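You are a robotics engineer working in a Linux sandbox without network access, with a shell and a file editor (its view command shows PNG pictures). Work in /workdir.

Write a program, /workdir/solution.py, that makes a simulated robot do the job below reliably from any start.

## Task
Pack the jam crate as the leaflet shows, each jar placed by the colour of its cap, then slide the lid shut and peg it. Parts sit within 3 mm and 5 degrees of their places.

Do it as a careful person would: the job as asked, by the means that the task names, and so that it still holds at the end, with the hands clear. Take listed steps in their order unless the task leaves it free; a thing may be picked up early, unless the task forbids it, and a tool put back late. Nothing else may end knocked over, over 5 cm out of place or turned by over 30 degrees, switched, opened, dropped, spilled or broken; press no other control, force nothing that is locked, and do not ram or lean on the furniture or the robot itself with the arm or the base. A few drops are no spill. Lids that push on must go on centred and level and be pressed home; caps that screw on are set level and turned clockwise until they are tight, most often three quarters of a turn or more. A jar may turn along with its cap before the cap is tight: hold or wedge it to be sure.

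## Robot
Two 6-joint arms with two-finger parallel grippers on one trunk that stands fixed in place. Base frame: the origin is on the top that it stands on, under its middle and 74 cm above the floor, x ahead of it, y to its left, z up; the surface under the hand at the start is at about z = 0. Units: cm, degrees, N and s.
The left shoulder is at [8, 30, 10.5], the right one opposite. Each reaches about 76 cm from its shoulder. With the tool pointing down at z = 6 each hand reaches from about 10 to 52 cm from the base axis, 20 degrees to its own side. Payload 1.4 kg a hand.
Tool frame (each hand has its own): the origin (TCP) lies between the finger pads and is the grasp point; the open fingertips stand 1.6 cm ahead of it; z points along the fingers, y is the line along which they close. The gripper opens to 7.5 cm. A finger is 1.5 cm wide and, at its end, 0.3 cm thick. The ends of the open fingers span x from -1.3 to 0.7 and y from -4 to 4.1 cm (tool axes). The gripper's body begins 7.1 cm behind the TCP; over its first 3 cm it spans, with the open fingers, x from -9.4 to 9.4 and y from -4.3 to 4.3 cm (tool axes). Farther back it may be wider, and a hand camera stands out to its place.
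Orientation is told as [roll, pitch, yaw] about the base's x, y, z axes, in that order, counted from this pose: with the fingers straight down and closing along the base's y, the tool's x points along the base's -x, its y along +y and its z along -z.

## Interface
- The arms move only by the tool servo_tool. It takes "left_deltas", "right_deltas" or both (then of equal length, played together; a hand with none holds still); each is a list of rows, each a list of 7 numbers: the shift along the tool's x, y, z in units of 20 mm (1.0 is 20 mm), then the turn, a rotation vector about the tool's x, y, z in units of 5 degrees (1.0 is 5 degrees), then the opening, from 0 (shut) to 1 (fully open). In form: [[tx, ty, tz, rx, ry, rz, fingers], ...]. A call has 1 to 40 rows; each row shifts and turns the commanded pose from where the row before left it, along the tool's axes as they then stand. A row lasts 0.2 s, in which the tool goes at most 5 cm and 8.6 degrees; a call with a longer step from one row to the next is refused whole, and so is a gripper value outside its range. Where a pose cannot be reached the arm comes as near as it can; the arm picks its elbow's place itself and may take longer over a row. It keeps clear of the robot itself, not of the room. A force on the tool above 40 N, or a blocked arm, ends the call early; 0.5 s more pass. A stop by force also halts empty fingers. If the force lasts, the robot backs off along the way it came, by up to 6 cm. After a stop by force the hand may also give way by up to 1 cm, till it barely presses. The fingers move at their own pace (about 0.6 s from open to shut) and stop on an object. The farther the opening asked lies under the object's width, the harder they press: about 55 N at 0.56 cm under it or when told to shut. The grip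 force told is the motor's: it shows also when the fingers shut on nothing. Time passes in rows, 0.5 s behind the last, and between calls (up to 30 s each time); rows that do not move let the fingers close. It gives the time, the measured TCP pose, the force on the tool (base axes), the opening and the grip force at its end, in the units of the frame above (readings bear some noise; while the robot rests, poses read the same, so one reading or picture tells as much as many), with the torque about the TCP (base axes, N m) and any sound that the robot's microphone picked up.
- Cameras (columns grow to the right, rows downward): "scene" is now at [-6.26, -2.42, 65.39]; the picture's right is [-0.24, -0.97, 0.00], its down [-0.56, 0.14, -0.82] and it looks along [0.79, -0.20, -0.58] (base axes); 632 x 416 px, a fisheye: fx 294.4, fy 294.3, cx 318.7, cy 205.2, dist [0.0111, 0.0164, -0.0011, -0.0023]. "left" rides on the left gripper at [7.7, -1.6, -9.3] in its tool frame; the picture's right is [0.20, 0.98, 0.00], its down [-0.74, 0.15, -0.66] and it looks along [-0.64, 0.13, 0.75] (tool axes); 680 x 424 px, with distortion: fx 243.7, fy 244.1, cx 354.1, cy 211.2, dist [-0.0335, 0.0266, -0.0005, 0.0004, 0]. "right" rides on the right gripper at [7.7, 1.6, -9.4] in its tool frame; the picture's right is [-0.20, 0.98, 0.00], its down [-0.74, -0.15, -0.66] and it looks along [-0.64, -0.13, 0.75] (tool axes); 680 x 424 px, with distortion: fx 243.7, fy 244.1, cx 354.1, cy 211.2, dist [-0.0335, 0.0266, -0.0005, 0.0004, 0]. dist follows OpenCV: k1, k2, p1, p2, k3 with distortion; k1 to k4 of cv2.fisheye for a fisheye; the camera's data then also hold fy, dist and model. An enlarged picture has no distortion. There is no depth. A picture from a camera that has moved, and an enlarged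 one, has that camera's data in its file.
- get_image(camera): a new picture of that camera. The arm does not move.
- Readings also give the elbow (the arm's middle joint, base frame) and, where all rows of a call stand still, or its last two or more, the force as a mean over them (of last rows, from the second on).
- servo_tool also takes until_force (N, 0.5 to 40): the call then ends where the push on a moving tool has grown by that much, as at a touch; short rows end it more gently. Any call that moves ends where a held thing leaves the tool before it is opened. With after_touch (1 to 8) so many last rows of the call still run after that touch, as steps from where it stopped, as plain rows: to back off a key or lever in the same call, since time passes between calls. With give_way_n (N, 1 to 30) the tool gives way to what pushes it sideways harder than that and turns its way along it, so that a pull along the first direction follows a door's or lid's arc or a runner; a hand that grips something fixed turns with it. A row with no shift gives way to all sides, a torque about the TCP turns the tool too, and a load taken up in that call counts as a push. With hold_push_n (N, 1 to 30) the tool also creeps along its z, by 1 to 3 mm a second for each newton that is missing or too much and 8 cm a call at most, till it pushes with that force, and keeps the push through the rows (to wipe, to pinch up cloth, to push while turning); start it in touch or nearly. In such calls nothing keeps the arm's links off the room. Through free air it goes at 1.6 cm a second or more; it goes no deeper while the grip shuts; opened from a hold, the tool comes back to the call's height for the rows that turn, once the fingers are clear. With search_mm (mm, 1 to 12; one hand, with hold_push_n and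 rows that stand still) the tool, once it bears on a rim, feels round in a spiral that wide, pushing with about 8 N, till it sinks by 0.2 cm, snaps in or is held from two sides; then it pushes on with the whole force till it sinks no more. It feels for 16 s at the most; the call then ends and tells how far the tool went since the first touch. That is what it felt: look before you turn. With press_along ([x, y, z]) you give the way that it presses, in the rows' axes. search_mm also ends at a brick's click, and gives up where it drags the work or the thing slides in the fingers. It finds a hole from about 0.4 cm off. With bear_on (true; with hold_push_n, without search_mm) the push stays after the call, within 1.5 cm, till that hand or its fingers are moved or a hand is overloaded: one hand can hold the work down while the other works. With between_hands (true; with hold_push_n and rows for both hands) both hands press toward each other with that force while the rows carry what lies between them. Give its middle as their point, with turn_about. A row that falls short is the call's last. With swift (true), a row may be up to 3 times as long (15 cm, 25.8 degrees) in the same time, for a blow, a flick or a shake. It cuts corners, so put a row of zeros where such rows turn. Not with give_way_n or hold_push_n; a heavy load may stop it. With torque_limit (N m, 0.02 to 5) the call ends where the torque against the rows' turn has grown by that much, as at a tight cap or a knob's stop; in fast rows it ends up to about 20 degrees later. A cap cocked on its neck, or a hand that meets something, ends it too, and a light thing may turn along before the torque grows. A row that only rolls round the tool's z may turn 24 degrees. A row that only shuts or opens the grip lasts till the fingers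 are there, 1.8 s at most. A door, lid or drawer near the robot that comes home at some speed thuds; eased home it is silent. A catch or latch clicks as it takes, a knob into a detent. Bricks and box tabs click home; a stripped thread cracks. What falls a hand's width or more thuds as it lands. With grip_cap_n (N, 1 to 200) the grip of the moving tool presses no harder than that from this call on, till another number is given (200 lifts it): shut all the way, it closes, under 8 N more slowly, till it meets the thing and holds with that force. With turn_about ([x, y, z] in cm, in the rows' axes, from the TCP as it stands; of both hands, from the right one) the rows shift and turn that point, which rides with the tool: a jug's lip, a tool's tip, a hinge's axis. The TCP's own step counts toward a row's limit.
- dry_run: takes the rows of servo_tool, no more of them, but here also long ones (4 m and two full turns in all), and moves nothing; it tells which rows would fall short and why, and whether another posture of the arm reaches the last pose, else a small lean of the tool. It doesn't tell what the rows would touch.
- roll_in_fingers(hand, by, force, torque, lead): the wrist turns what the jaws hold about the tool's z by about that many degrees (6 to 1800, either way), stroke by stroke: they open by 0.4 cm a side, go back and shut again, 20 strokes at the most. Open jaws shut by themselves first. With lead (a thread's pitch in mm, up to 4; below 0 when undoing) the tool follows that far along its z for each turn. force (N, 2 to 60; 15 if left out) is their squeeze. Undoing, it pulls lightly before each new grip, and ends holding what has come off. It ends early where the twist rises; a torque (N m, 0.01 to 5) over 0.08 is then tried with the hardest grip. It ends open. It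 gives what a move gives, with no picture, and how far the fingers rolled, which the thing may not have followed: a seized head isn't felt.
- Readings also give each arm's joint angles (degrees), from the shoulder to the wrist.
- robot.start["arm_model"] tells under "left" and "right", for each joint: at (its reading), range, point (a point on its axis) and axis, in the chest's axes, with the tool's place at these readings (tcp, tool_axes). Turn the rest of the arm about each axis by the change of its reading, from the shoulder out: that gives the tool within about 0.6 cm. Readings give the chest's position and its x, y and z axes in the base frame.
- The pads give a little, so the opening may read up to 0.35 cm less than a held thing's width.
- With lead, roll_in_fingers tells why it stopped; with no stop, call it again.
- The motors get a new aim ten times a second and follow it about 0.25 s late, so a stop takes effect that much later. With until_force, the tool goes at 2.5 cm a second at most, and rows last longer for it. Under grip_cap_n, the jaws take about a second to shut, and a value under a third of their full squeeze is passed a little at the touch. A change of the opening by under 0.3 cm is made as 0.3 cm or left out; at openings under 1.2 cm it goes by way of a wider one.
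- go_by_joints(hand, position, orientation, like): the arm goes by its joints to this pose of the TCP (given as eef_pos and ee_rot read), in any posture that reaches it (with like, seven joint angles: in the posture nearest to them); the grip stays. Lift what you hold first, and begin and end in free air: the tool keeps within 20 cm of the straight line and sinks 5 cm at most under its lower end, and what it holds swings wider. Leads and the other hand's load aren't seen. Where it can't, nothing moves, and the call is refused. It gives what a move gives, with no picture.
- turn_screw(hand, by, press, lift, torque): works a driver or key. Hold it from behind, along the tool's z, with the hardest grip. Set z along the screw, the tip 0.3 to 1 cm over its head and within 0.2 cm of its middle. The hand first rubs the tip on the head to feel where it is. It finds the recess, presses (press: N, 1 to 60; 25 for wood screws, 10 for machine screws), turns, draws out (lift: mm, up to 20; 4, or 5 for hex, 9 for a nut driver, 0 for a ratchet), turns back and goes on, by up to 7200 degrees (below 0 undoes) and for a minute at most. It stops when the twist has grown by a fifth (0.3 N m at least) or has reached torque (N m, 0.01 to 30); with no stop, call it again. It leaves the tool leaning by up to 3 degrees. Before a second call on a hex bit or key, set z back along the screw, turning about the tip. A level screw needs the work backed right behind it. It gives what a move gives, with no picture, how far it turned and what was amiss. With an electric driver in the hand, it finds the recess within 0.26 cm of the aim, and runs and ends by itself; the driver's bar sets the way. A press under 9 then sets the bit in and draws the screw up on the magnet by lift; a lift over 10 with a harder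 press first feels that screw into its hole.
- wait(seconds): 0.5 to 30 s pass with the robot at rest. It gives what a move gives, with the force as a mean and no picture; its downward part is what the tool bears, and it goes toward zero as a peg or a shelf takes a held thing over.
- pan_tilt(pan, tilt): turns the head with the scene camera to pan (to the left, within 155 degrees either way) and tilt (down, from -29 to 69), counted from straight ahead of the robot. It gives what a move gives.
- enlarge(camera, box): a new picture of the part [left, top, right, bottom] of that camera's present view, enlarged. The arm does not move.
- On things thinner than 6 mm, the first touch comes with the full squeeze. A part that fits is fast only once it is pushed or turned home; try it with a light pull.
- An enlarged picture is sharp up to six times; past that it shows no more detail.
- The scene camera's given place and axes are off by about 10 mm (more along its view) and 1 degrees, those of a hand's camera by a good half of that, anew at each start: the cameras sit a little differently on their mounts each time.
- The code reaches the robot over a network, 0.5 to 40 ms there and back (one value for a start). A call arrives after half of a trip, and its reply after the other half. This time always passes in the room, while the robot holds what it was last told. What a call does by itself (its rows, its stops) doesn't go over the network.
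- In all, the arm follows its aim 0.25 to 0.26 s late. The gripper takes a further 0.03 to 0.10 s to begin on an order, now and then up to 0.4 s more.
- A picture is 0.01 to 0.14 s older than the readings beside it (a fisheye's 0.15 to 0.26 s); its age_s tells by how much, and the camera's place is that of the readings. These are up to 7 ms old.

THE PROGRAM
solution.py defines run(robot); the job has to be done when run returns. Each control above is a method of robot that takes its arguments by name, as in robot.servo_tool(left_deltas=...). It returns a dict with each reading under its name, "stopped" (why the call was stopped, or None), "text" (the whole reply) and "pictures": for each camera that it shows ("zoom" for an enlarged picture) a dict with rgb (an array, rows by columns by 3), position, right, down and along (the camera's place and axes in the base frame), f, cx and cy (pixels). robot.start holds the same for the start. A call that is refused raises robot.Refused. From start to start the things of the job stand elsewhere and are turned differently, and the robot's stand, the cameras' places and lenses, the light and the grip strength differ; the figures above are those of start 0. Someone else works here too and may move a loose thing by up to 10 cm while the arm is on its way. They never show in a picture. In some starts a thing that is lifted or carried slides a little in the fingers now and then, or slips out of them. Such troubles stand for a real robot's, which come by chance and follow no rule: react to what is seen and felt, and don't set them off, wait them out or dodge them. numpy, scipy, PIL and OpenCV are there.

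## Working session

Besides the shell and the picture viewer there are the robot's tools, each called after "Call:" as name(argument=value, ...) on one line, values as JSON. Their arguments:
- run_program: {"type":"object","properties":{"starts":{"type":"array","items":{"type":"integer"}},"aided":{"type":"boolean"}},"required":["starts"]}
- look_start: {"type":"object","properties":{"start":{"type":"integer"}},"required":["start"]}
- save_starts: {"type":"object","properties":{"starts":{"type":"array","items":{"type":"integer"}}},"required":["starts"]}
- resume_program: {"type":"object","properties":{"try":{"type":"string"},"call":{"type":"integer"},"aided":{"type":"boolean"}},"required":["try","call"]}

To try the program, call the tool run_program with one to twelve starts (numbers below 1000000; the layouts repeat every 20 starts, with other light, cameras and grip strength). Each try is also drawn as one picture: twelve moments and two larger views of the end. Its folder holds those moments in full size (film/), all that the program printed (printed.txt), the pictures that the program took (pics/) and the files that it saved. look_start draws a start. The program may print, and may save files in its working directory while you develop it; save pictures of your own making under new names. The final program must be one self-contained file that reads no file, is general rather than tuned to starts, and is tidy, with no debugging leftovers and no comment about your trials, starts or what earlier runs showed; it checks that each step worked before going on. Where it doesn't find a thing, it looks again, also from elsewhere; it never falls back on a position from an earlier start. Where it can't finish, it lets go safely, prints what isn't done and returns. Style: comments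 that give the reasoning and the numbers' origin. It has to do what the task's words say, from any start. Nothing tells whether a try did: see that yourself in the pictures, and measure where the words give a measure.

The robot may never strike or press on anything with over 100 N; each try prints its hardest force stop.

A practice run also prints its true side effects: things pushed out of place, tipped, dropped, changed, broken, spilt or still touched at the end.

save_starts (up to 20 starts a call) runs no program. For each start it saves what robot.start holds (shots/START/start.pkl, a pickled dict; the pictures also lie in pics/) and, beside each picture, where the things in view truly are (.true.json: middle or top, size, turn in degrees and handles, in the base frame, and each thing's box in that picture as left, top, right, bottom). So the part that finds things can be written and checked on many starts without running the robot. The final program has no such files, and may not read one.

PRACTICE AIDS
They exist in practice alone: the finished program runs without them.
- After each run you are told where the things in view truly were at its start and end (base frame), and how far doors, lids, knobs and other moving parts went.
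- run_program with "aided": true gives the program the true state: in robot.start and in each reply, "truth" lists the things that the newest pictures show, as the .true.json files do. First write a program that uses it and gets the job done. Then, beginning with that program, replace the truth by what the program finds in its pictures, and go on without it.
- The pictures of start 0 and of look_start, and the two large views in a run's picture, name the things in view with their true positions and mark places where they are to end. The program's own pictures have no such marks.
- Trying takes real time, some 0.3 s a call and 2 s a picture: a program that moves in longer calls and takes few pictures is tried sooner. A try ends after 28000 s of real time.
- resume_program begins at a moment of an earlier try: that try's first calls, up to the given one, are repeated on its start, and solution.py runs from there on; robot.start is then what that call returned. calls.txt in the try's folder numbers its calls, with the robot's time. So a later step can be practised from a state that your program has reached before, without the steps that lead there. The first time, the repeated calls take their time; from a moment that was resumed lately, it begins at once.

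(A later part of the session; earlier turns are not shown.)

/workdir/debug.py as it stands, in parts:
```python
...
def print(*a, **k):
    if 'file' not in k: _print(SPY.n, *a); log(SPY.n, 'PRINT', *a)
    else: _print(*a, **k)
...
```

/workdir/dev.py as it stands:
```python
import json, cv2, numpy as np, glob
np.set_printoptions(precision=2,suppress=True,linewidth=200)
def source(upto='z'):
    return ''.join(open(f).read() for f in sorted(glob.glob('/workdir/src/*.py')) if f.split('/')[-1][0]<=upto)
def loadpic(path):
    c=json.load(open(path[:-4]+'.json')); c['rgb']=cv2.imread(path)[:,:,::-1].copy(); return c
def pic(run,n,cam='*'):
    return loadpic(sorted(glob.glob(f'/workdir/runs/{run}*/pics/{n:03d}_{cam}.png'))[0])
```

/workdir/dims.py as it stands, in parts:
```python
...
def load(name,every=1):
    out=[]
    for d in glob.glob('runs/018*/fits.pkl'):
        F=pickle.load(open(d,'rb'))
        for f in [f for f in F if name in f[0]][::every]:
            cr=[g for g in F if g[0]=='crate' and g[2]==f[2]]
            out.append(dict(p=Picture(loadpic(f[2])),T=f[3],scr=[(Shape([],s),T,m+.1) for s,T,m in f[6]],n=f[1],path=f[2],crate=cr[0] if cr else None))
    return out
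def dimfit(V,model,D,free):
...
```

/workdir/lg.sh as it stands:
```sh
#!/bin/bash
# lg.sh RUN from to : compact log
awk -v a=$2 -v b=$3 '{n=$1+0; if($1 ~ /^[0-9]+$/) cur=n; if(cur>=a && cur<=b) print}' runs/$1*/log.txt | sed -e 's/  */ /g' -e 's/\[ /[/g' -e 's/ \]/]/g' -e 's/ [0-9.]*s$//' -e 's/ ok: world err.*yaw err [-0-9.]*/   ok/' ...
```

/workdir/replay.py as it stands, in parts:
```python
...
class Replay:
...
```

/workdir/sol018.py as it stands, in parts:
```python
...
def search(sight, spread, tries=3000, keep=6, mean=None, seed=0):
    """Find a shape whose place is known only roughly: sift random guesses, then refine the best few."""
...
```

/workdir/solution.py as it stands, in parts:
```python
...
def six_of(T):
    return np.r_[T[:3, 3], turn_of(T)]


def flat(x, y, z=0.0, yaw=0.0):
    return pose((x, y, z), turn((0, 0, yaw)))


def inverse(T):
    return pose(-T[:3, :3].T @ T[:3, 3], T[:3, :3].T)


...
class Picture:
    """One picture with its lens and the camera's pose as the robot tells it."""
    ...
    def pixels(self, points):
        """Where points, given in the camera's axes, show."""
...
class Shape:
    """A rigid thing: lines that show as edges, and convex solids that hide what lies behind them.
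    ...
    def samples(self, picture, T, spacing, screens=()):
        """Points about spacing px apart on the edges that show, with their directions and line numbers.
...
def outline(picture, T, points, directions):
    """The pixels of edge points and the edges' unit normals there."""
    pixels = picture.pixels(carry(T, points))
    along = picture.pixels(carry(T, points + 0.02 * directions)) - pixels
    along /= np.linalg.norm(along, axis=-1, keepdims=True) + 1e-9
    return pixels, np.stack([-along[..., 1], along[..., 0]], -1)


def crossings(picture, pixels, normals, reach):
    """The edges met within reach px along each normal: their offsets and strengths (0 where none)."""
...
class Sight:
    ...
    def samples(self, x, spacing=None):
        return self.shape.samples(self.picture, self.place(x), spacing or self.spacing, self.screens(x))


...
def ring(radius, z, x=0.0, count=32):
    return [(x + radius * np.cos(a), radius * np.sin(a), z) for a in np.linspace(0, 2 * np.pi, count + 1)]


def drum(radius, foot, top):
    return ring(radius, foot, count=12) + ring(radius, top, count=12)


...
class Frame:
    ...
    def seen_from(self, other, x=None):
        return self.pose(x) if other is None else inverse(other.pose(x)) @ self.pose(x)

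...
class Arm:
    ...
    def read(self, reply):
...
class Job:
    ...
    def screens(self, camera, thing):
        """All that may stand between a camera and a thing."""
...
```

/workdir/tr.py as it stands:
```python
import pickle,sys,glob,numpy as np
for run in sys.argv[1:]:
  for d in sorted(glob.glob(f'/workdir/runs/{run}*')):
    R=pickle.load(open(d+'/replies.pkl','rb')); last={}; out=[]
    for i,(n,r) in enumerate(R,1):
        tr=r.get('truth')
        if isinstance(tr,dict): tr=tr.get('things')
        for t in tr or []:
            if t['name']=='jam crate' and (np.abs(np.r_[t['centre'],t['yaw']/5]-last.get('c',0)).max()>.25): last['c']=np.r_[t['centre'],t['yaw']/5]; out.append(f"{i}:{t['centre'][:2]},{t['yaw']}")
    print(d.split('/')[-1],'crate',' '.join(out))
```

View /workdir/m.png

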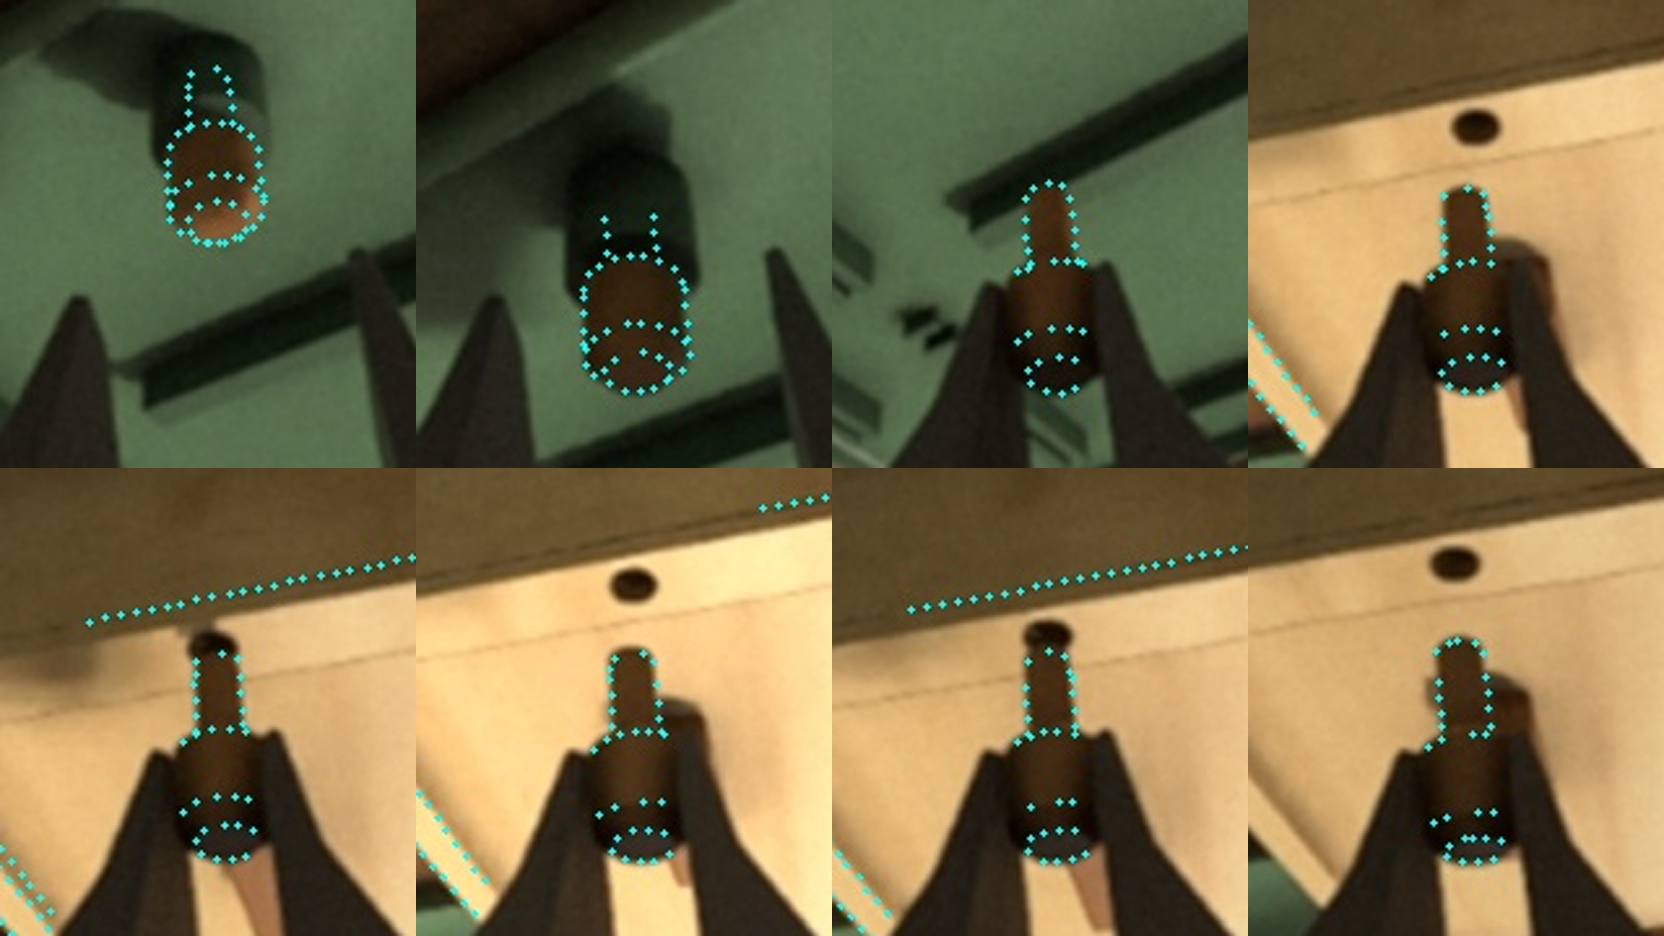

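```bash
cd /workdir && ./lg.sh 019_start33 14 60 | grep -v 'jar\|ok in' | head -60; echo; ./lg.sh 019_start34 117 133 | grep -v 'jar' | head -40;  python3 tr.py 019_start33 | head -8; python3 tr.py 019_start34 | head -12
```

```text
 17 t=10 > bring_crate
 17 t=10 > view_crate left
 19 fit crate share 0.91 n 819 odd 1.0 shift [-0.01 0.1 -0.15 0.08 0.03 -0.]
 20 fit crate share 0.91 n 416 odd 2.3 shift [0.88 2.21 0.09 0.21 -0.49 0.37]
 23 fit crate share 0.48 n 488 odd 63.0 shift [-0.37 -1.41 -0.46 -2.34 1.34 0.28]
 23 fit crate share 0.49 n 577 odd 22.4 shift [-0.26 -2.09 0.4 -0.39 1.05 0.25] LOOSE
23 PRINT Trouble: the crate is not where it should be
 23 t=40 > recover
 23 t=40 > survey
 30 fit crate share 0.25 n 1065 odd 61.7 shift [-0.28 0.54 -0.79 -0.71 -0.12 -0.14]
 30 fit crate share 0.33 n 1040 odd 51.3 shift [-1.78 -1.07 0.02 -1.01 -0.13 -0.08] LOOSE
 30 fit crate share 0.90 n 263 odd 0.9 shift [0.02 -0.25 0.05 0.1 -0.08 -1.4]
 30 fit crate share 0.84 n 263 odd 1.3 shift [0.01 0.23 0.03 -0.14 0.11 -1.4]
 30 fit crate share 0.91 n 263 odd 4.1 shift [-1.81 0.2 0.04 0.1 -0.07 3.59]
 30 fit crate share 0.84 n 263 odd 5.3 shift [2.41 -0.37 0.03 -0.14 0.1 -1.4]
 31 fit crate share 0.95 n 950 odd 1.4 shift [0.01 -0.16 -0.17 0.07 -0. -1.32]
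 31 fit crate share 0.86 n 950 odd 4.1 shift [0. 0.07 -0.26 -0.16 0.11 -1.38]
 31 fit crate share 0.95 n 950 odd 1.4 shift [0.01 -0.16 -0.17 0.07 -0. -1.32]
 32 fit long divider share 0.92 n 202 odd 1.7 shift [0.04 -0.09 0.16 0.03 -0.18 -0.06]
 32 fit first short divider share 0.97 n 111 odd 0.2 shift [0.01 0.01 0. 0.17 -0.02 0.01]
 32 fit second short divider share 0.87 n 150 odd 0.7 shift [-0.03 -0.03 0.06 0.17 -0.08 -0.04]
 32 fit lid share 0.98 n 409 odd 1.5 shift [0.03 0.06 -0.09 -0.07 -0.14 -0.03]
 32 fit peg share 0.83 n 52 odd 0.3 shift [-0.01 -0.02 0.02 -0.18 0.06 -0.01]
 33 t=48 > bring_crate
 33 t=48 > view_crate left
 35 fit crate share 0.94 n 852 odd 0.5 shift [0.02 0.03 -0.06 0.07 0.04 -0.01]
 36 fit crate share 0.94 n 424 odd 1.1 shift [0.74 1.43 0.04 0.38 -0.88 0.13]
 39 fit crate share 0.95 n 446 odd 6.4 shift [0.05 0.17 -0.13 0.49 0.58 0.22]
 40 go left [38.93 15.45 11.76] miss [-0.17 0. -0.26] [0.15 0.81 -0.08] F [5.2 -1.9 1.] gap 3.2
 41 fit crate share 0.96 n 491 odd 13.2 shift [0.22 -0.17 0.11 -0.25 0.2 -0.1]
 42 go left [39.05 15.26 7.96] miss [-0.07 0.03 0.01] [0.18 0.32 0.12] F [0.2 0.3 3.] gap 3.2
 44 go left [23.81 13.8 7.97] miss [0.26 0. 0.1] [0.25 -0.49 0.36] F [4.2 -1.2 1.9] gap 1.38
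 46 go left [24.14 13.87 15.02] miss [0.13 0.04 -0.02] [-0. 0. -0.2] F [-4.4 3.3 -4.8] gap 3.17
 47 fit crate share 0.92 n 444 odd 0.4 shift [-0.09 0.07 -0.09 0.11 -0.06 -0.14]
 49 t=83 > view_crate right
 51 fit crate share 0.84 n 699 odd 0.9 shift [-0.02 0.02 -0.04 0.14 -0.04 -0.]
 51 fit crate share 0.83 n 699 odd 0.8 shift [-0.02 0.02 -0.04 0.14 -0.05 -0.] LOOSE
 52 fit crate share 0.77 n 433 odd 11.1 shift [2.5 1.52 -0.91 -0.59 -2.8 2.79]
 52 fit crate share 0.88 n 437 odd 8.2 shift [2.54 0.92 -0.4 -2.71 -2.55 2.97] LOOSE
52 MOVED crate [2.54 0.92 -0.4 -2.71 -2.55 2.97]
 52 t=88 > pick long divider
 54 fit lid share 0.96 n 193 odd 7.9 shift [0.17 0.72 -0.17 -0.19 0.07 4.38]
 54 fit long divider share 0.84 n 133 odd 8.7 shift [0.17 0.07 0.25 0.08 0.21 0.2]
 55 go right [43.56 -25.57 8.2] miss [-0.22 0.01 0.12] [0.01 0.32 0.12] F [-6.7 -1.4 -2.5] gap 2.4
 56 fit long divider share 0.90 n 151 odd 3.0 shift [0.04 0.08 0.3 -0.04 -0.02 -0.08]
 57 go right [43.65 -25.52 5.2] miss [0.06 0.07 0.19] [0.1 -0.3 0.21] F [-2.7 -0.1 2.] gap 2.4
 58 go right [43.65 -25.52 5.2] miss [-0.03 0.08 0.08] [0.13 -0.01 -0.01] F [-5. 0.2 0.3] gap 2.4
 59 fit long divider share 0.96 n 117 odd 2.6 shift [0.13 0.03 -0.05 -0.02 0. -0.07]

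 118 go right [37.3 -14.59 8.] miss [0.11 0.06 0.05] [0.01 -0. -0.02] F [-0.4 -0.2 -2.7] gap 0.21
 119 go right [37.41 -14.53 15.21] miss [-0.03 0.08 0.03] [0.21 -0.31 0.07] F [-6.9 -3.8 -5.8] gap 0.21
 120 fit first short divider share 0.98 n 64 odd 0.7 shift [-0.05 -0.01 0.02 -0.07 -0.06 -0.13]
   ok in crate [20.19 14.32 12.82] true [20.3 14.7 12.9] yaw -93.0 tilt 0
 120 t=179 > bring first short divider
 122 fit first short divider share 0.97 n 64 odd 1.4 shift [-0.01 -0.01 -0.06 -0.24 -0.4 0.08]
   ok in crate [-2.79 -0.02 13.43] true [-2.7 0.1 13.4] yaw -180.0 tilt 4
 122 fit crate share 0.96 n 509 odd 1.1 shift [-0.19 -0.06 -0.01 0.03 -0.17 0.08]
 123 fit crate share 0.92 n 387 odd 48.7 shift [-0.02 0.28 -0.48 0.81 0.03 0.23]
 123 fit crate share 0.92 n 388 odd 45.6 shift [-0.02 0.28 -0.47 0.8 0.02 0.23] LOOSE
123 PRINT Trouble: the crate is not where it should be
 123 t=185 > recover
 124 go right [20.64 10.76 15.17] miss [0.04 0.03 -0.25] [-0.28 0.11 -0.02] F [2.3 6.4 2.9] gap 0.21
 125 fit first short divider share 0.97 n 66 odd 0.6 shift [0. 0. -0.04 -0.12 -0.2 -0.06]
   ok in crate [-2.59 0.09 12.48] true [-2.7 0.1 12.4] yaw -180.0 tilt 4
 125 t=187 > survey
 132 fit crate share 0.93 n 1042 odd 1.6 shift [-0.04 -0.08 -0.07 -0.05 -0.01 0.16]
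 133 fit second short divider share 0.88 n 156 odd 2.1 shift [-0.05 -0.05 0.18 -0.01 -0.07 -0.07]
   ok in crate [34. 13.49 3.] true [34. 13.9 3.] yaw -93.0 tilt 0
 133 fit lid share 0.97 n 432 odd 9.5 shift [0.03 0.07 -0.05 -0.45 -0.09 -0.04]
   ok in crate [24.41 3.53 2.91] true [24.4 3.9 3.] yaw -93.0 tilt 0
 133 fit peg share 0.85 n 55 odd 0.8 shift [-0.01 -0.04 0.05 -0.22 0.09 0.04]
   ok in crate [37.38 2.29 2.42] true [37.4 2.7 2.3] yaw -93.0 tilt 0
019_start33 crate 1:[33.8, 3.4],-91.0 22:[39.2, 5.0],-91.0 24:[39.7, 5.1],-92.0 44:[25.1, 3.8],-90.0
019_start34 crate 1:[34.4, 9.5],-178.0 24:[28.8, 11.7],-179.0 26:[28.0, 12.1],-179.0 48:[26.0, 8.8],-90.0 63:[24.0, 8.6],-90.0 145:[27.0, 8.6],-89.0 373:[27.1, 8.3],-89.0
```

```bash
cd /workdir && ./lg.sh 019_start34 25 123 | grep 'fit crate\|>' | grep -v 'line_up\|sink' | cut -c1-100 | head -60; grep -h -A1 'fit crate' runs/019_start34/log.txt | grep 'world err' | head -32 | cut -c1-70 | sed -e 's/  */ /g' | tr '\n' ';' | sed 's/ ok: world err//g'; echo; cat runs/019*/log.txt | grep 'fit crate' | awk '$1>20' | python3 -c "
import sys,re,numpy as np
v=np.array([[float(x) for x in re.search(r'share (\S+) n +(\d+) odd +(\S+)',l).groups()] for l in sys.stdin if 'LOOSE' not in l])
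print(len(v),np.histogram(v[:,0],[0,.6,.7,.74,.78,.82,.86,.9,.95,1.01])[0],np.histogram(v[:,2],[0,5,10,15,20,30,40,100])[0])"
```

```text
 25 fit crate share 0.36 n 511 odd 21.5 shift [-0.14 -0.32 -0.23 -0.15 0.22 -0.08]
 25 fit crate share 0.68 n 457 odd 14.1 shift [0.77 -2.32 0.01 -0.18 -0.32 -1.6] LOOSE
 25 t=41 > recover
 27 t=44 > survey
 34 fit crate share 0.16 n 1042 odd 53.3 shift [-0.25 -0.12 0.43 0.53 0.1 -0.59]
 34 fit crate share 0.57 n 1049 odd 17.1 shift [1.01 -2.74 -0.09 0.1 -0.02 -0.61] LOOSE
 34 fit crate share 0.98 n 285 odd 2.1 shift [-0.26 -0.28 -0.09 0.19 0.12 0.94]
 34 fit crate share 0.86 n 281 odd 4.6 shift [0.31 0.23 0.02 -0.25 -0.28 0.91]
 34 fit crate share 0.86 n 282 odd 4.6 shift [-1.53 -0.37 0.02 -0.25 -0.15 0.95]
 34 fit crate share 0.98 n 285 odd 5.7 shift [1.51 -0.41 -0.09 0.2 0.11 -4.05]
 35 fit crate share 0.96 n 958 odd 3.8 shift [-0.28 -0.26 -0.2 0.21 0.17 0.84]
 35 fit crate share 0.78 n 949 odd 6.8 shift [-0.25 0.23 -0.13 -0.28 -0.33 0.81]
 35 fit crate share 0.96 n 958 odd 3.8 shift [-0.28 -0.26 -0.2 0.21 0.17 0.84]
 37 t=52 > bring_crate
 37 t=52 > view_crate left
 39 fit crate share 0.93 n 746 odd 2.9 shift [-0.11 0.02 -0.18 0.15 0.12 -0.01]
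 40 fit crate share 0.92 n 428 odd 1.2 shift [-1.37 0.34 0.21 -0.44 1.55 -0.67]
 43 fit crate share 0.92 n 458 odd 1.5 shift [-0.27 -0.25 -0.03 0.5 0.31 0.07]
 45 fit crate share 0.93 n 523 odd 0.6 shift [-0.03 -0. 0.03 0.03 0.12 0.07]
 51 fit crate share 0.94 n 477 odd 1.8 shift [0.08 0.07 -0.07 0.26 -0.28 -0.36]
 52 t=87 > view_crate left
 54 fit crate share 0.98 n 738 odd 5.3 shift [0.11 0.18 -0.04 0.1 0.17 0.51]
 55 fit crate share 0.94 n 441 odd 1.6 shift [-0.13 -0.03 0. -0.09 0.04 0.24]
 58 fit crate share 0.98 n 508 odd 3.7 shift [0.06 -0.06 0.05 0.04 -0.35 -0.29]
 60 fit crate share 0.97 n 506 odd 1.0 shift [0.01 0. 0.06 0.02 -0.03 -0.12]
 66 fit crate share 0.99 n 494 odd 0.2 shift [-0.01 -0.09 0.02 0.07 -0.04 -0.03]
 68 t=109 > view_crate right
 70 fit crate share 0.96 n 673 odd 1.4 shift [0.05 0.04 0.03 0.12 -0.01 0.21]
 71 fit crate share 0.91 n 424 odd 1.5 shift [-0.78 1.34 0.47 1.25 0.53 1.03]
 71 t=115 > pick long divider
 85 t=130 > bring long divider
 87 fit crate share 0.92 n 494 odd 1.9 shift [-0.08 0.01 0.25 0.07 0.34 -0.01]
 88 fit crate share 0.97 n 678 odd 0.3 shift [0.01 0.03 -0.01 0.06 0.05 -0.03]
 88 t=136 > insert_divider long divider
 90 fit crate share 0.95 n 537 odd 2.5 shift [-0.03 0.03 0.08 0.19 0.22 0.06]
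 91 fit crate share 0.98 n 548 odd 1.2 shift [0.01 0.02 0.04 0.16 -0.03 0.02]
 96 fit crate share 0.94 n 653 odd 0.6 shift [0.09 0.06 0.02 -0.05 -0.01 -0.03]
 97 fit crate share 0.98 n 504 odd 0.7 shift [-0.06 0.02 -0.03 0.08 0.05 0.04]
 104 t=160 > seat long divider
 106 t=163 > let_go long divider 2.4
 110 fit crate share 0.92 n 487 odd 0.9 shift [0.13 0.09 0.03 -0.05 0.06 -0.04]
 110 t=167 > pick first short divider
 120 t=179 > bring first short divider
 122 fit crate share 0.96 n 509 odd 1.1 shift [-0.19 -0.06 -0.01 0.03 -0.17 0.08]
 123 fit crate share 0.92 n 387 odd 48.7 shift [-0.02 0.28 -0.48 0.81 0.03 0.23]
 123 fit crate share 0.92 n 388 odd 45.6 shift [-0.02 0.28 -0.47 0.8 0.02 0.23] LOOSE
 123 t=185 > recover
 [-1.34 0.35 -0.02] yaw err -0.6 ; [-1.16 0.24 -0.03] yaw err -0.5 ; [-0.81 -0.12 -0.03] yaw err -0.6 ; [-0.91 -0.3 -0.03] yaw err -0.5 ; [-0.86 -0.21 -0.02] yaw err -0.2 ; [-0.85 -0.2 -0.02] yaw err -0.1 ; [-0.7 -0.29 -0.02] yaw err -0.2 ; [-0.78 -0.32 -0.02] yaw err -0.1 ; [-0.78 -0.31 -0.02] yaw err -0.1 ; [-1.01 -0.15 -0.02] yaw err -1.4 ; [-0.98 -0.24 -0.02] yaw err -0.9 ; [-0.96 -0.22 -0.02] yaw err -0.9 ; [-0.98 -0.21 -0.02] yaw err -0.9 ; [-0.98 -0.22 -0.02] yaw err -0.9 ; [-0.92 -0.2 -0.01] yaw err -0.3 ; [-0.9 -0.22 -0.01] yaw err -0.1 ; [-0.83 -0.19 -0.01] yaw err -0.1 ; [-0.86 -0.19 -0.01] yaw err -0.0 ; [-0.85 -0.2 -0.01] yaw err -0.1 ; [-0.85 -0.2 -0.01] yaw err -0.1 ; [-0.85 -0.2 -0.01] yaw err -0.1 ; [-0.8 -0.24 -0.01] yaw err -0.1 ; [-0.81 -0.22 -0.01] yaw err -0.0 ; [-0.63 -0.21 -0.01] yaw err -0.1 ; [-0.65 -0.14 -0.01] yaw err -0.0 ; [-0.69 -0.12 -0.01] yaw err 0.1 ; [-0.71 -0.11 -0.01] yaw err 0.1 ; [-0.68 -0.13 -0.01] yaw err 0.1 ; [-0.69 -0.14 -0.01] yaw err 0.1 ; [-0.68 -0.14 -0.01] yaw err 0.1 ; [-0.72 -0.1 -0.02] yaw err -0.8 ;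 [-0.71 -0.11 -0.02] yaw err -0.8 ;
1331 [ 11   6   5   3   9  23  78 378 818] [1218   77   21    4    4    1    6]
```

```bash
cd /workdir && cat > rp.py <<'E'
"""rp(run, n): replay a try with its own program until the n-th call's picture; returns globals, job, robot, (thing,camera,picture) of the fit there"""
import os,sys
from replay import *
class Stop(BaseException): pass
def rp(run,n,name=None,patch=None):
    d='/workdir/runs/'+run; G={}; os.makedirs('/tmp/rp',exist_ok=True); os.chdir('/tmp/rp'); exec(open(d+'/solution.py').read(),G)
    r=Replay(d); f0=G['Job'].fit; got=[]
    def fit(s,thing,camera,picture,**k):
        if r.n>=n and (name is None or thing.name==name) and not got: got.append((thing,camera,picture)); raise Stop
        return f0(s,thing,camera,picture,**k)
    G['Job'].fit=fit
    try: G['run'](r)
    except Stop: pass
    G['Job'].fit=f0
    return G,G['JOB'][0],r,got[0]
def draw(G,j,thing,camera,picture,poses,scale=2):
    import cv2
    im=cv2.resize(picture.rgb[:,:,::-1].copy(),None,fx=scale,fy=scale,interpolation=cv2.INTER_CUBIC)
    for T,c in zip(poses,[(255,255,0),(255,0,255),(0,255,0)]):
        P,_,_=thing.shape.samples(picture,T,4,j.screens(camera,thing))
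        for u in (picture.pixels(G['carry'](T,P))+.5)*scale-.5: cv2.circle(im,(int(round(u[0])),int(round(u[1]))),1,c,-1)
    return im
E
cat > e1.py <<'E'
from rp import *
import cv2
G,j,r,(t,c,p)=rp('019_start34',123,'crate')
a=j.fit(t,c,p); b=j.fit(t,c,p,near=True)
print(a.share,a.oddness,a.shift,b.share,b.oddness,b.shift,np.sqrt(np.diag(a.prior)))
cv2.imwrite('/workdir/m.png',draw(G,j,t,c,p,[a.pose,t.seen_from(c)]))
E
time python3 e1.py
```

```text
25 Trouble: the crate is not where it should be
0.9175588758634631 48.73750575750491 [-0.02  0.28 -0.48  0.81  0.03  0.23] 0.9169704877700295 49.11697126876406 [-0.02  0.28 -0.48  0.81  0.03  0.23] [0.13 0.15 0.15 0.14 0.14 0.21]
real	0m45.644s
user	1m8.793s
sys	0m0.628s
```

View /workdir/m.png

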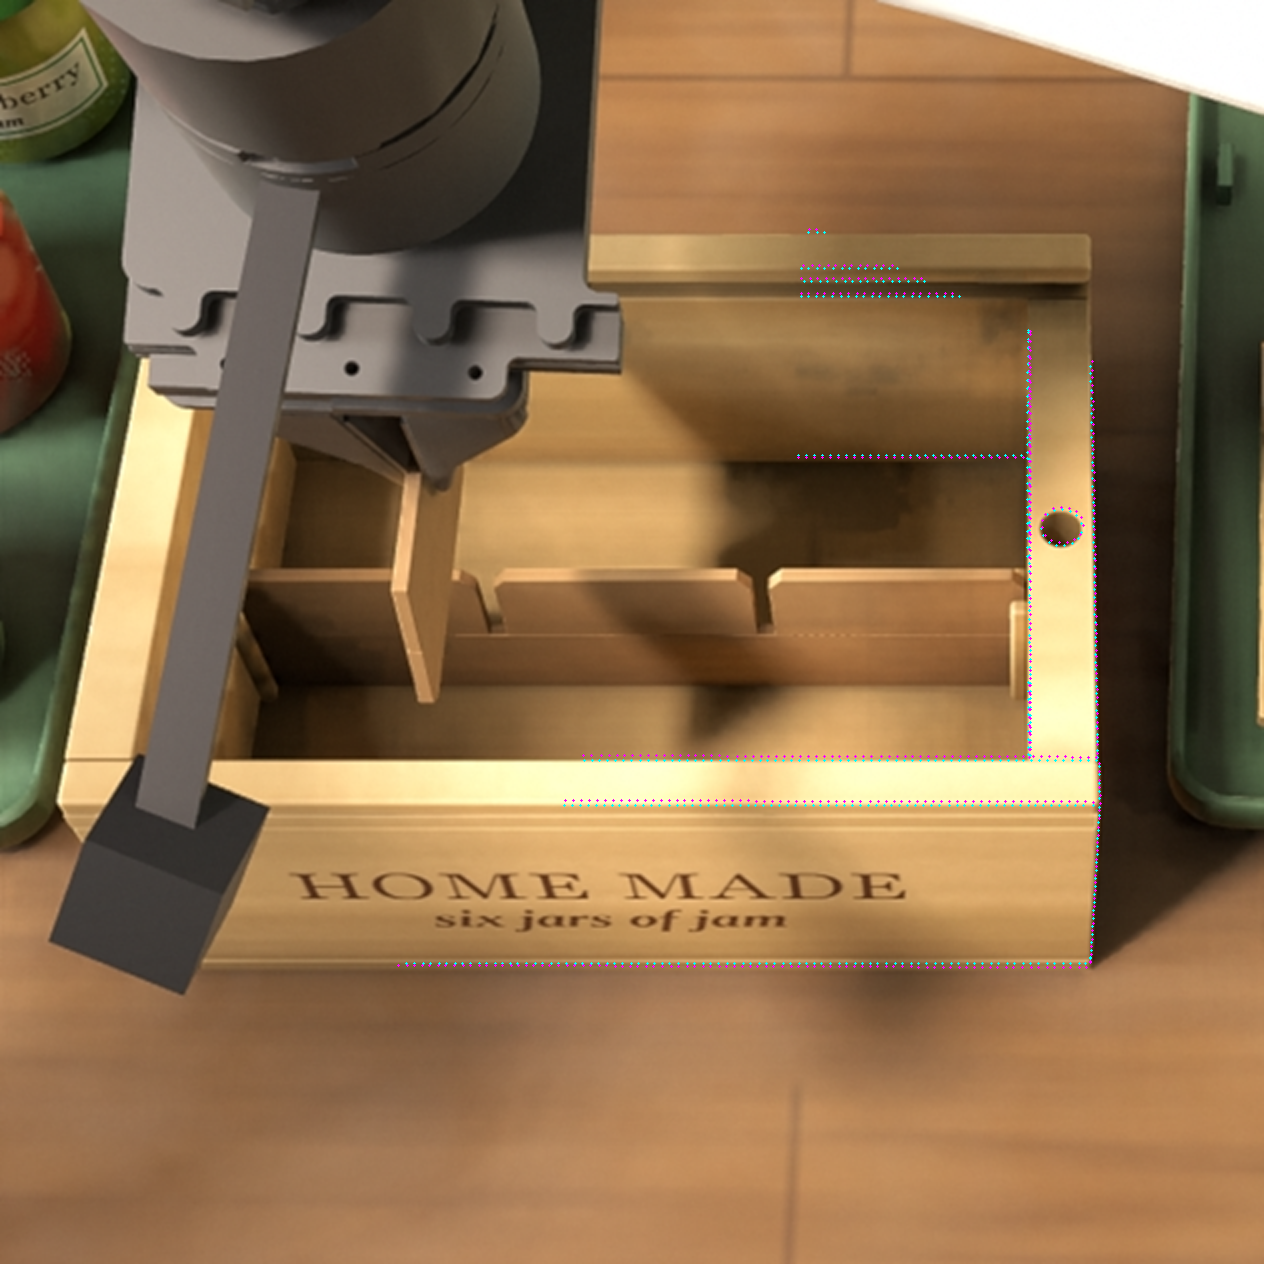

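```bash
cd /workdir
ls runs/019_start20 runs/019_start20/film | grep -v 'ov_\|ck_'; python3 - <<'E'
import cv2
im=cv2.imread('/workdir/runs/019_start20/film.png'); print(im.shape)
h=im.shape[0]; cv2.imwrite('/workdir/m.png',im[int(h*.55):])
E
python3 -c "
import json;d=json.load(open('/workdir/shots/0/pics/000_scene.true.json'));print(d.keys());[print(t) for t in d['things'] if 'crate' in t['name'] or 'peg' in t['name'] or 'straw' in t['name']]"
```

```text
runs/019_start20:
calls.txt
film
film.png
lags.pkl
log.txt
pics
printed.txt
replies.pkl
solution.py
start.pkl

runs/019_start20/film:
00_0s.png
01_26s.png
02_54s.png
03_79s.png
04_108s.png
05_143s.png
06_191s.png
07_238s.png
08_294s.png
09_368s.png
10_462s.png
11_549s.png
(1000, 1280, 3)
dict_keys(['time_s', 'things'])
{'name': 'jam crate', 'centre': [37.3, 1.9, 4.5], 'size': [21.0, 14.1, 9.0], 'yaw': -94.0, 'tilt': 0, 'foot_top_z': [0.0, 9.0], 'box': [203, 267, 300, 346]}
{'name': 'strawberry jam jar', 'centre': [31.2, 21.9, 3.8], 'size': [5.4, 5.4, 6.8], 'yaw': -123.0, 'tilt': 0, 'foot_top_z': [0.4, 7.2], 'box': [162, 319, 193, 354]}
{'name': 'lid peg', 'centre': [27.5, -35.8, 2.3], 'size': [1.6, 1.6, 3.7], 'yaw': -90.0, 'tilt': 0, 'foot_top_z': [0.4, 4.1], 'box': [404, 307, 412, 315]}
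{'name': 'jam crate leaflet', 'centre': [59.2, 8.4, 13.3], 'size': [42.0, 19.3, 26.5], 'yaw': -88.0, 'tilt': 0, 'foot_top_z': [0.0, 26.5], 'box': [144, 169, 302, 300]}
```

View /workdir/m.png

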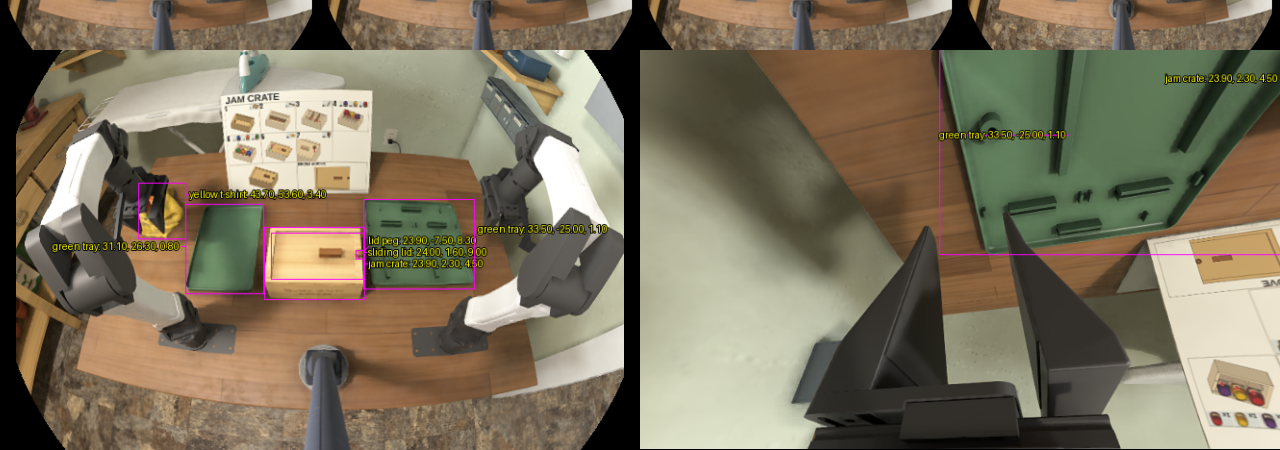

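```bash
cd /workdir && python3 - <<'E'
import cv2,numpy as np,glob,pickle
ims=[]
for d in ('019_start20','019_start36'):
    R=pickle.load(open(f'runs/{d}/replies.pkl','rb'))
    tr=R[-1][1]['truth']; tr=tr['things'] if isinstance(tr,dict) else tr
    print([(t['name'],t['foot_top_z'],t['size'],t['tilt']) for t in tr if 'peg' in t['name'] or 'lid' in t['name']])
    z=sorted(glob.glob(f'runs/{d}/pics/*zoom.png'))[-1]; r=sorted(glob.glob(f'runs/{d}/pics/*right.png'))[-1]
    ims.append(cv2.resize(cv2.imread(z)[220:380,450:610],(480,480),interpolation=cv2.INTER_CUBIC))
    ims.append(cv2.resize(cv2.imread(r)[80:200,290:410],(480,480),interpolation=cv2.INTER_CUBIC))
cv2.imwrite('m.png',np.hstack(ims))
E
```

```text
[('sliding lid', [7.8, 10.1], [19.5, 12.8, 2.3], 0), ('lid peg', [6.4, 10.1], [1.6, 1.6, 3.7], 0)]
[('sliding lid', [7.8, 10.1], [19.5, 12.8, 2.3], 0), ('lid peg', [6.4, 10.1], [1.6, 1.6, 3.7], 0)]
```

View /workdir/m.png

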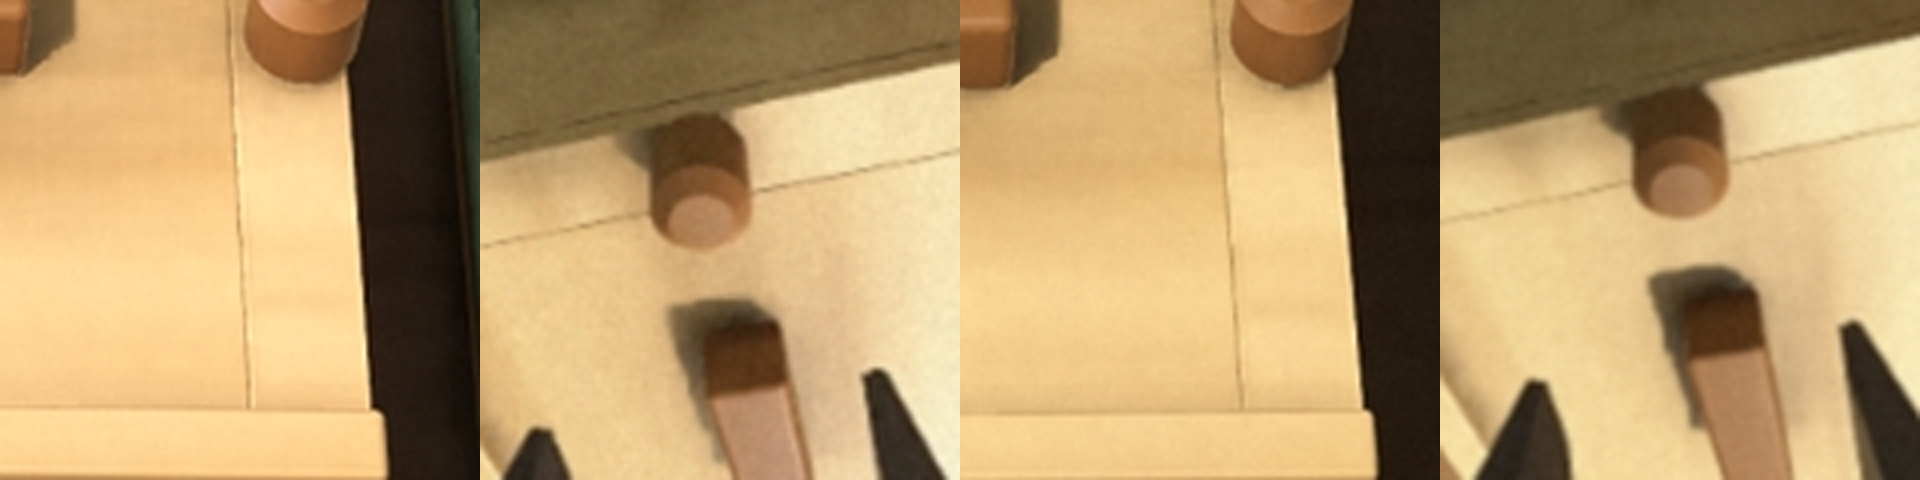

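```bash
cd /workdir && cat dims.py; python3 - <<'E'
import cv2,numpy as np,glob
ims=[]
for d in ('019_start20','019_start36','019_start31','019_start38'):
    r=sorted(glob.glob(f'/workdir/runs/{d}/pics/*right.png'))[-3]
    ims.append(cv2.resize(cv2.imread(r)[130:225,315:375],None,fx=7,fy=7,interpolation=cv2.INTER_CUBIC))
im=np.hstack(ims); cv2.imwrite('/workdir/m.png',(255*(im/255.)**.6).astype(np.uint8))
E
```

```text
import pickle,glob,sys
from dev import *
exec(source('g'))
def load(name,every=1):
    out=[]
    for d in glob.glob('runs/018*/fits.pkl'):
        F=pickle.load(open(d,'rb'))
        for f in [f for f in F if name in f[0]][::every]:
            cr=[g for g in F if g[0]=='crate' and g[2]==f[2]]
            out.append(dict(p=Picture(loadpic(f[2])),T=f[3],scr=[(Shape([],s),T,m+.1) for s,T,m in f[6]],n=f[1],path=f[2],crate=cr[0] if cr else None))
    return out
def dimfit(V,model,D,free):
    n=len(free)
    for reach in (4,3,2,2):
        S=model(D); dS=[model({**D,k:D[k]+1e-3}) for k in free]; H=np.eye(n)*1/.3**2; b=np.zeros(n); keep=[]; rs=[]
        for v in V:
            p,T=v['p'],v['T']; eye=inverse(T)[:3,3]
            P,Dr,num=S.samples(p,T,4,v['scr'])
            if len(P)<20: continue
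            all0=np.vstack([S.dots,S.flanks(eye)]); idx=np.array([np.argmin(((all0[:,:3]-q)**2).sum(1)) for q in P])
            u,nr=outline(p,T,P,Dr); off,st=crossings(p,u,nr,reach)
            like=np.minimum(st/.05,1.5)*np.exp(-.5*(off/(.5*reach))**2); bb=like.argmax(1); r=np.arange(len(bb)); y=off[r,bb]; w=np.minimum(like[r,bb],1)/np.sqrt(1+np.bincount(num)[num]/4)
            J=[]
            for s in dS:
                a1=np.vstack([s.dots,s.flanks(eye)]); Q=np.array([ (lambda c:c[np.argmin(((c[:,:3]-q)**2).sum(1))])(a1[a1[:,6]==k]) for q,k in zip(P,num)])
                dq=Q[:,:3]-P; dq-=Dr*(dq*Dr).sum(1)[:,None]
                J.append(((p.pixels(carry(T,P+dq))-u)*nr).sum(1)/1e-3)
            J=np.array(J).T; J[np.abs(J)>200]=0
            K=np.stack([((p.pixels(carry(T@nudge(1e-3*e),P))-u)*nr).sum(1)/1e-3 for e in np.eye(6)],1)
            A=K.T@(K*w[:,None])+np.eye(6)*.5; Ai=np.linalg.inv(A); B=K.T@(J*w[:,None]); c=K.T@(w*y)
            H+=J.T@(J*w[:,None])-B.T@Ai@B; b+=J.T@(w*y)-B.T@Ai@c; keep.append((v,Ai,B,c)); rs.append((w*y*y).sum()/w.sum())
        x=np.linalg.solve(H,b)
        for i,k in enumerate(free): D[k]+=x[i]
        for v,Ai,B,c in keep: v['T']=v['T']@nudge(Ai@(c-B@x))
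        print({k:round(float(D[k]),3) for k in free},'rms',np.sqrt(np.mean(rs)).round(3))
    print('sd',np.sqrt(np.diag(np.linalg.inv(H))).round(3)); return D
def lid(D):
    X,Y,t=D['X'],D['Y'],D['t']
    def edge(z): return [(X,Y,z),(D['nl']-X,Y,z),(-X,Y-D['nw'],z),(-X,D['nw']-Y,z),(D['nl']-X,-Y,z),(X,-Y,z)]
    Hd=(D['h0'],D['h1'],-D['hy'],D['hy'],t,D['hz'])
    return Shape(sides(edge(0))+sides(edge(t))+block_edges(*Hd)+[ring(D['r'],t,D['hx'])],[edge(0)+edge(t),block(*Hd)])
if __name__=='__main__':
    V=load('lid'); print(len(V))
    D=dimfit(V,lid,dict(X=9.75,Y=6.4,t=.5,nl=.8,nw=.4,h0=.25,h1=5.25,hy=.78,hz=2.3,r=.45,hx=9.05),'Y t nl nw h0 h1 hy hz r hx'.split())
    for v in V:
        if v['crate'] is not None and v['crate'][5]>100 and '018_start9' in v['path']: print(v['n'],v['path'][-9:],six_of(inverse(v['crate'][3])@v['T']))
```

View /workdir/m.png

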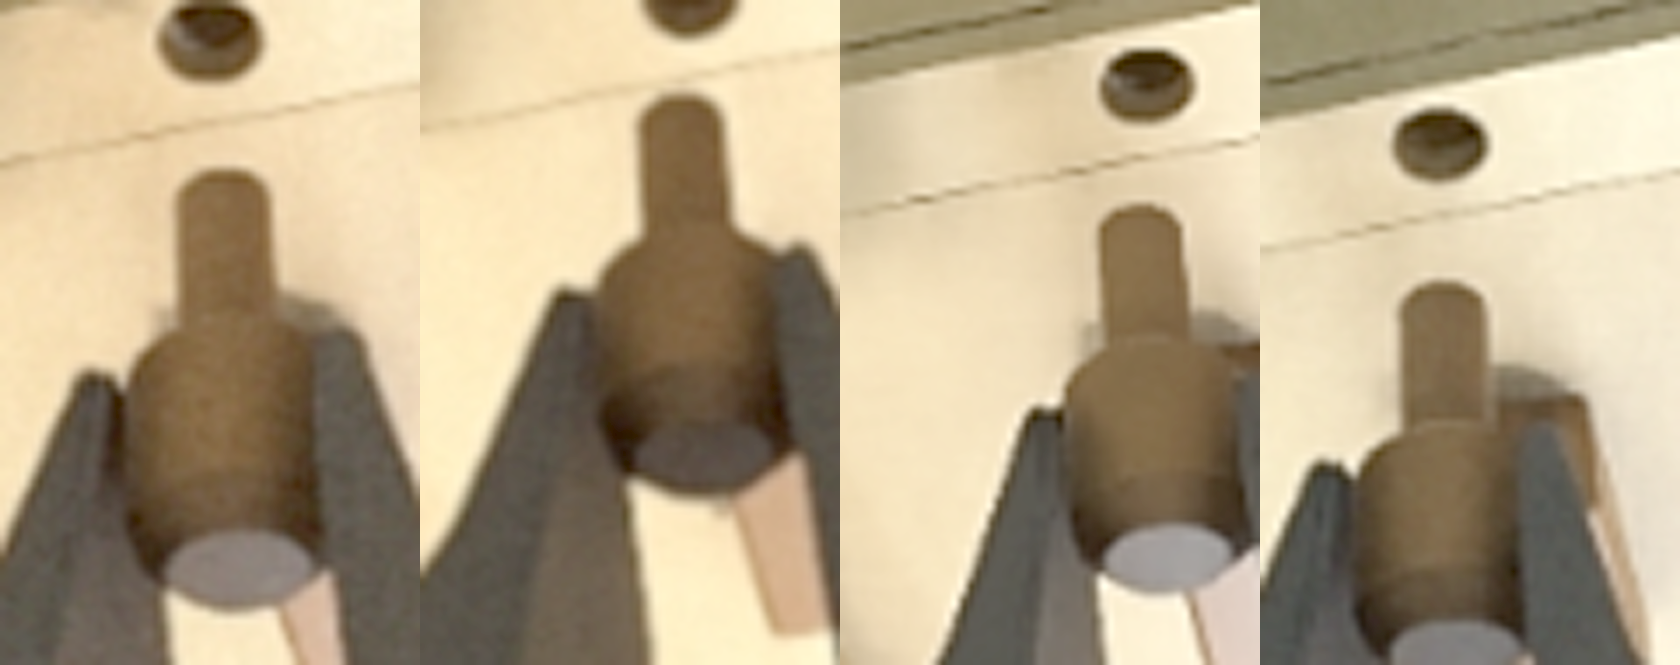

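```bash
cd /workdir && (for s in 20 31 38; do python3 replay.py runs/019_start$s/solution.py runs/019_start$s >/dev/null; done &  for s in 36 39 23; do python3 replay.py runs/019_start$s/solution.py runs/019_start$s > /dev/null; done; wait) ; cat > dims3.py <<'E'
import dims
from dims import *
def load(name):
    out=[]
    for d in glob.glob('runs/019*/fits.pkl'):
        F=pickle.load(open(d,'rb')); P=[f for f in F if f[0]==name]
        for i,f in enumerate(P):
            cr=[g for g in F if g[0]=='crate' and g[2]==f[2]]
            out.append(dict(p=Picture(loadpic(f[2])),T=f[3],scr=[(Shape([],s),T,m+.05) for s,T,m in f[6]],n=f[1],path=f[2],crate=cr[0] if cr else None,i=i-len(P)))
    return out
def peg(D):
    drums=[(D['r'],.1,D['f']),(D['R'],D['f'],D['c'])]
    return Shape([ring(D['R'],D['c']),ring(D['t'],3.7),ring(D['R'],D['f']),ring(D['r'],D['tip'])],[drum(D['r'],0.02,D['f']),drum(*drums[1])+ring(D['t'],3.7,count=12)],drums)
V=load('peg'); F=[v for v in V if v['i']>=-2]
for v in F: print(v['path'][-24:],six_of(inverse(v['crate'][3])@v['T']).round(2))
# head sizes with the pose tied to the crate
from scipy.optimize import minimize
def cost(D,V,poses):
    S=peg(D); c=0
    for v,T in zip(V,poses):
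        P,Dr,num=S.samples(v['p'],T,2,v['scr']); u,nr=outline(v['p'],T,P,Dr); off,st=crossings(v['p'],u,nr,2)
        c-=(np.minimum(st/.05,1.5)*np.exp(-.5*(off/.8)**2)).max(1).mean()
    return c/len(V)
D=dict(r=.4,R=.8,f=2.1,c=3.4,t=.5,tip=0.)
poses=[v['crate'][3]@flat(9.8,0,6.43) for v in F]
for k,g in (('f',np.arange(1.8,2.25,.05)),('c',np.arange(3.2,3.55,.05)),('t',np.arange(.45,.66,.025)),('R',np.arange(.74,.86,.02))):
    cs=[cost({**D,k:x},F,poses) for x in g]; D[k]=g[np.argmin(cs)]; print(k,D[k].round(2),np.round(cs,3))
H=[v for v in V if -5<=v['i']<-2]
dimfit(H+F,peg,dict(D),['r','f','c','t','R'])
E
python3 dims3.py
```

```text
Traceback (most recent call last):
  File "/workdir/dims3.py", line 15, in <module>
    for v in F: print(v['path'][-24:],six_of(inverse(v['crate'][3])@v['T']).round(2))
                                                     ~~~~~~~~~~^^^
TypeError: 'NoneType' object is not subscriptable
```

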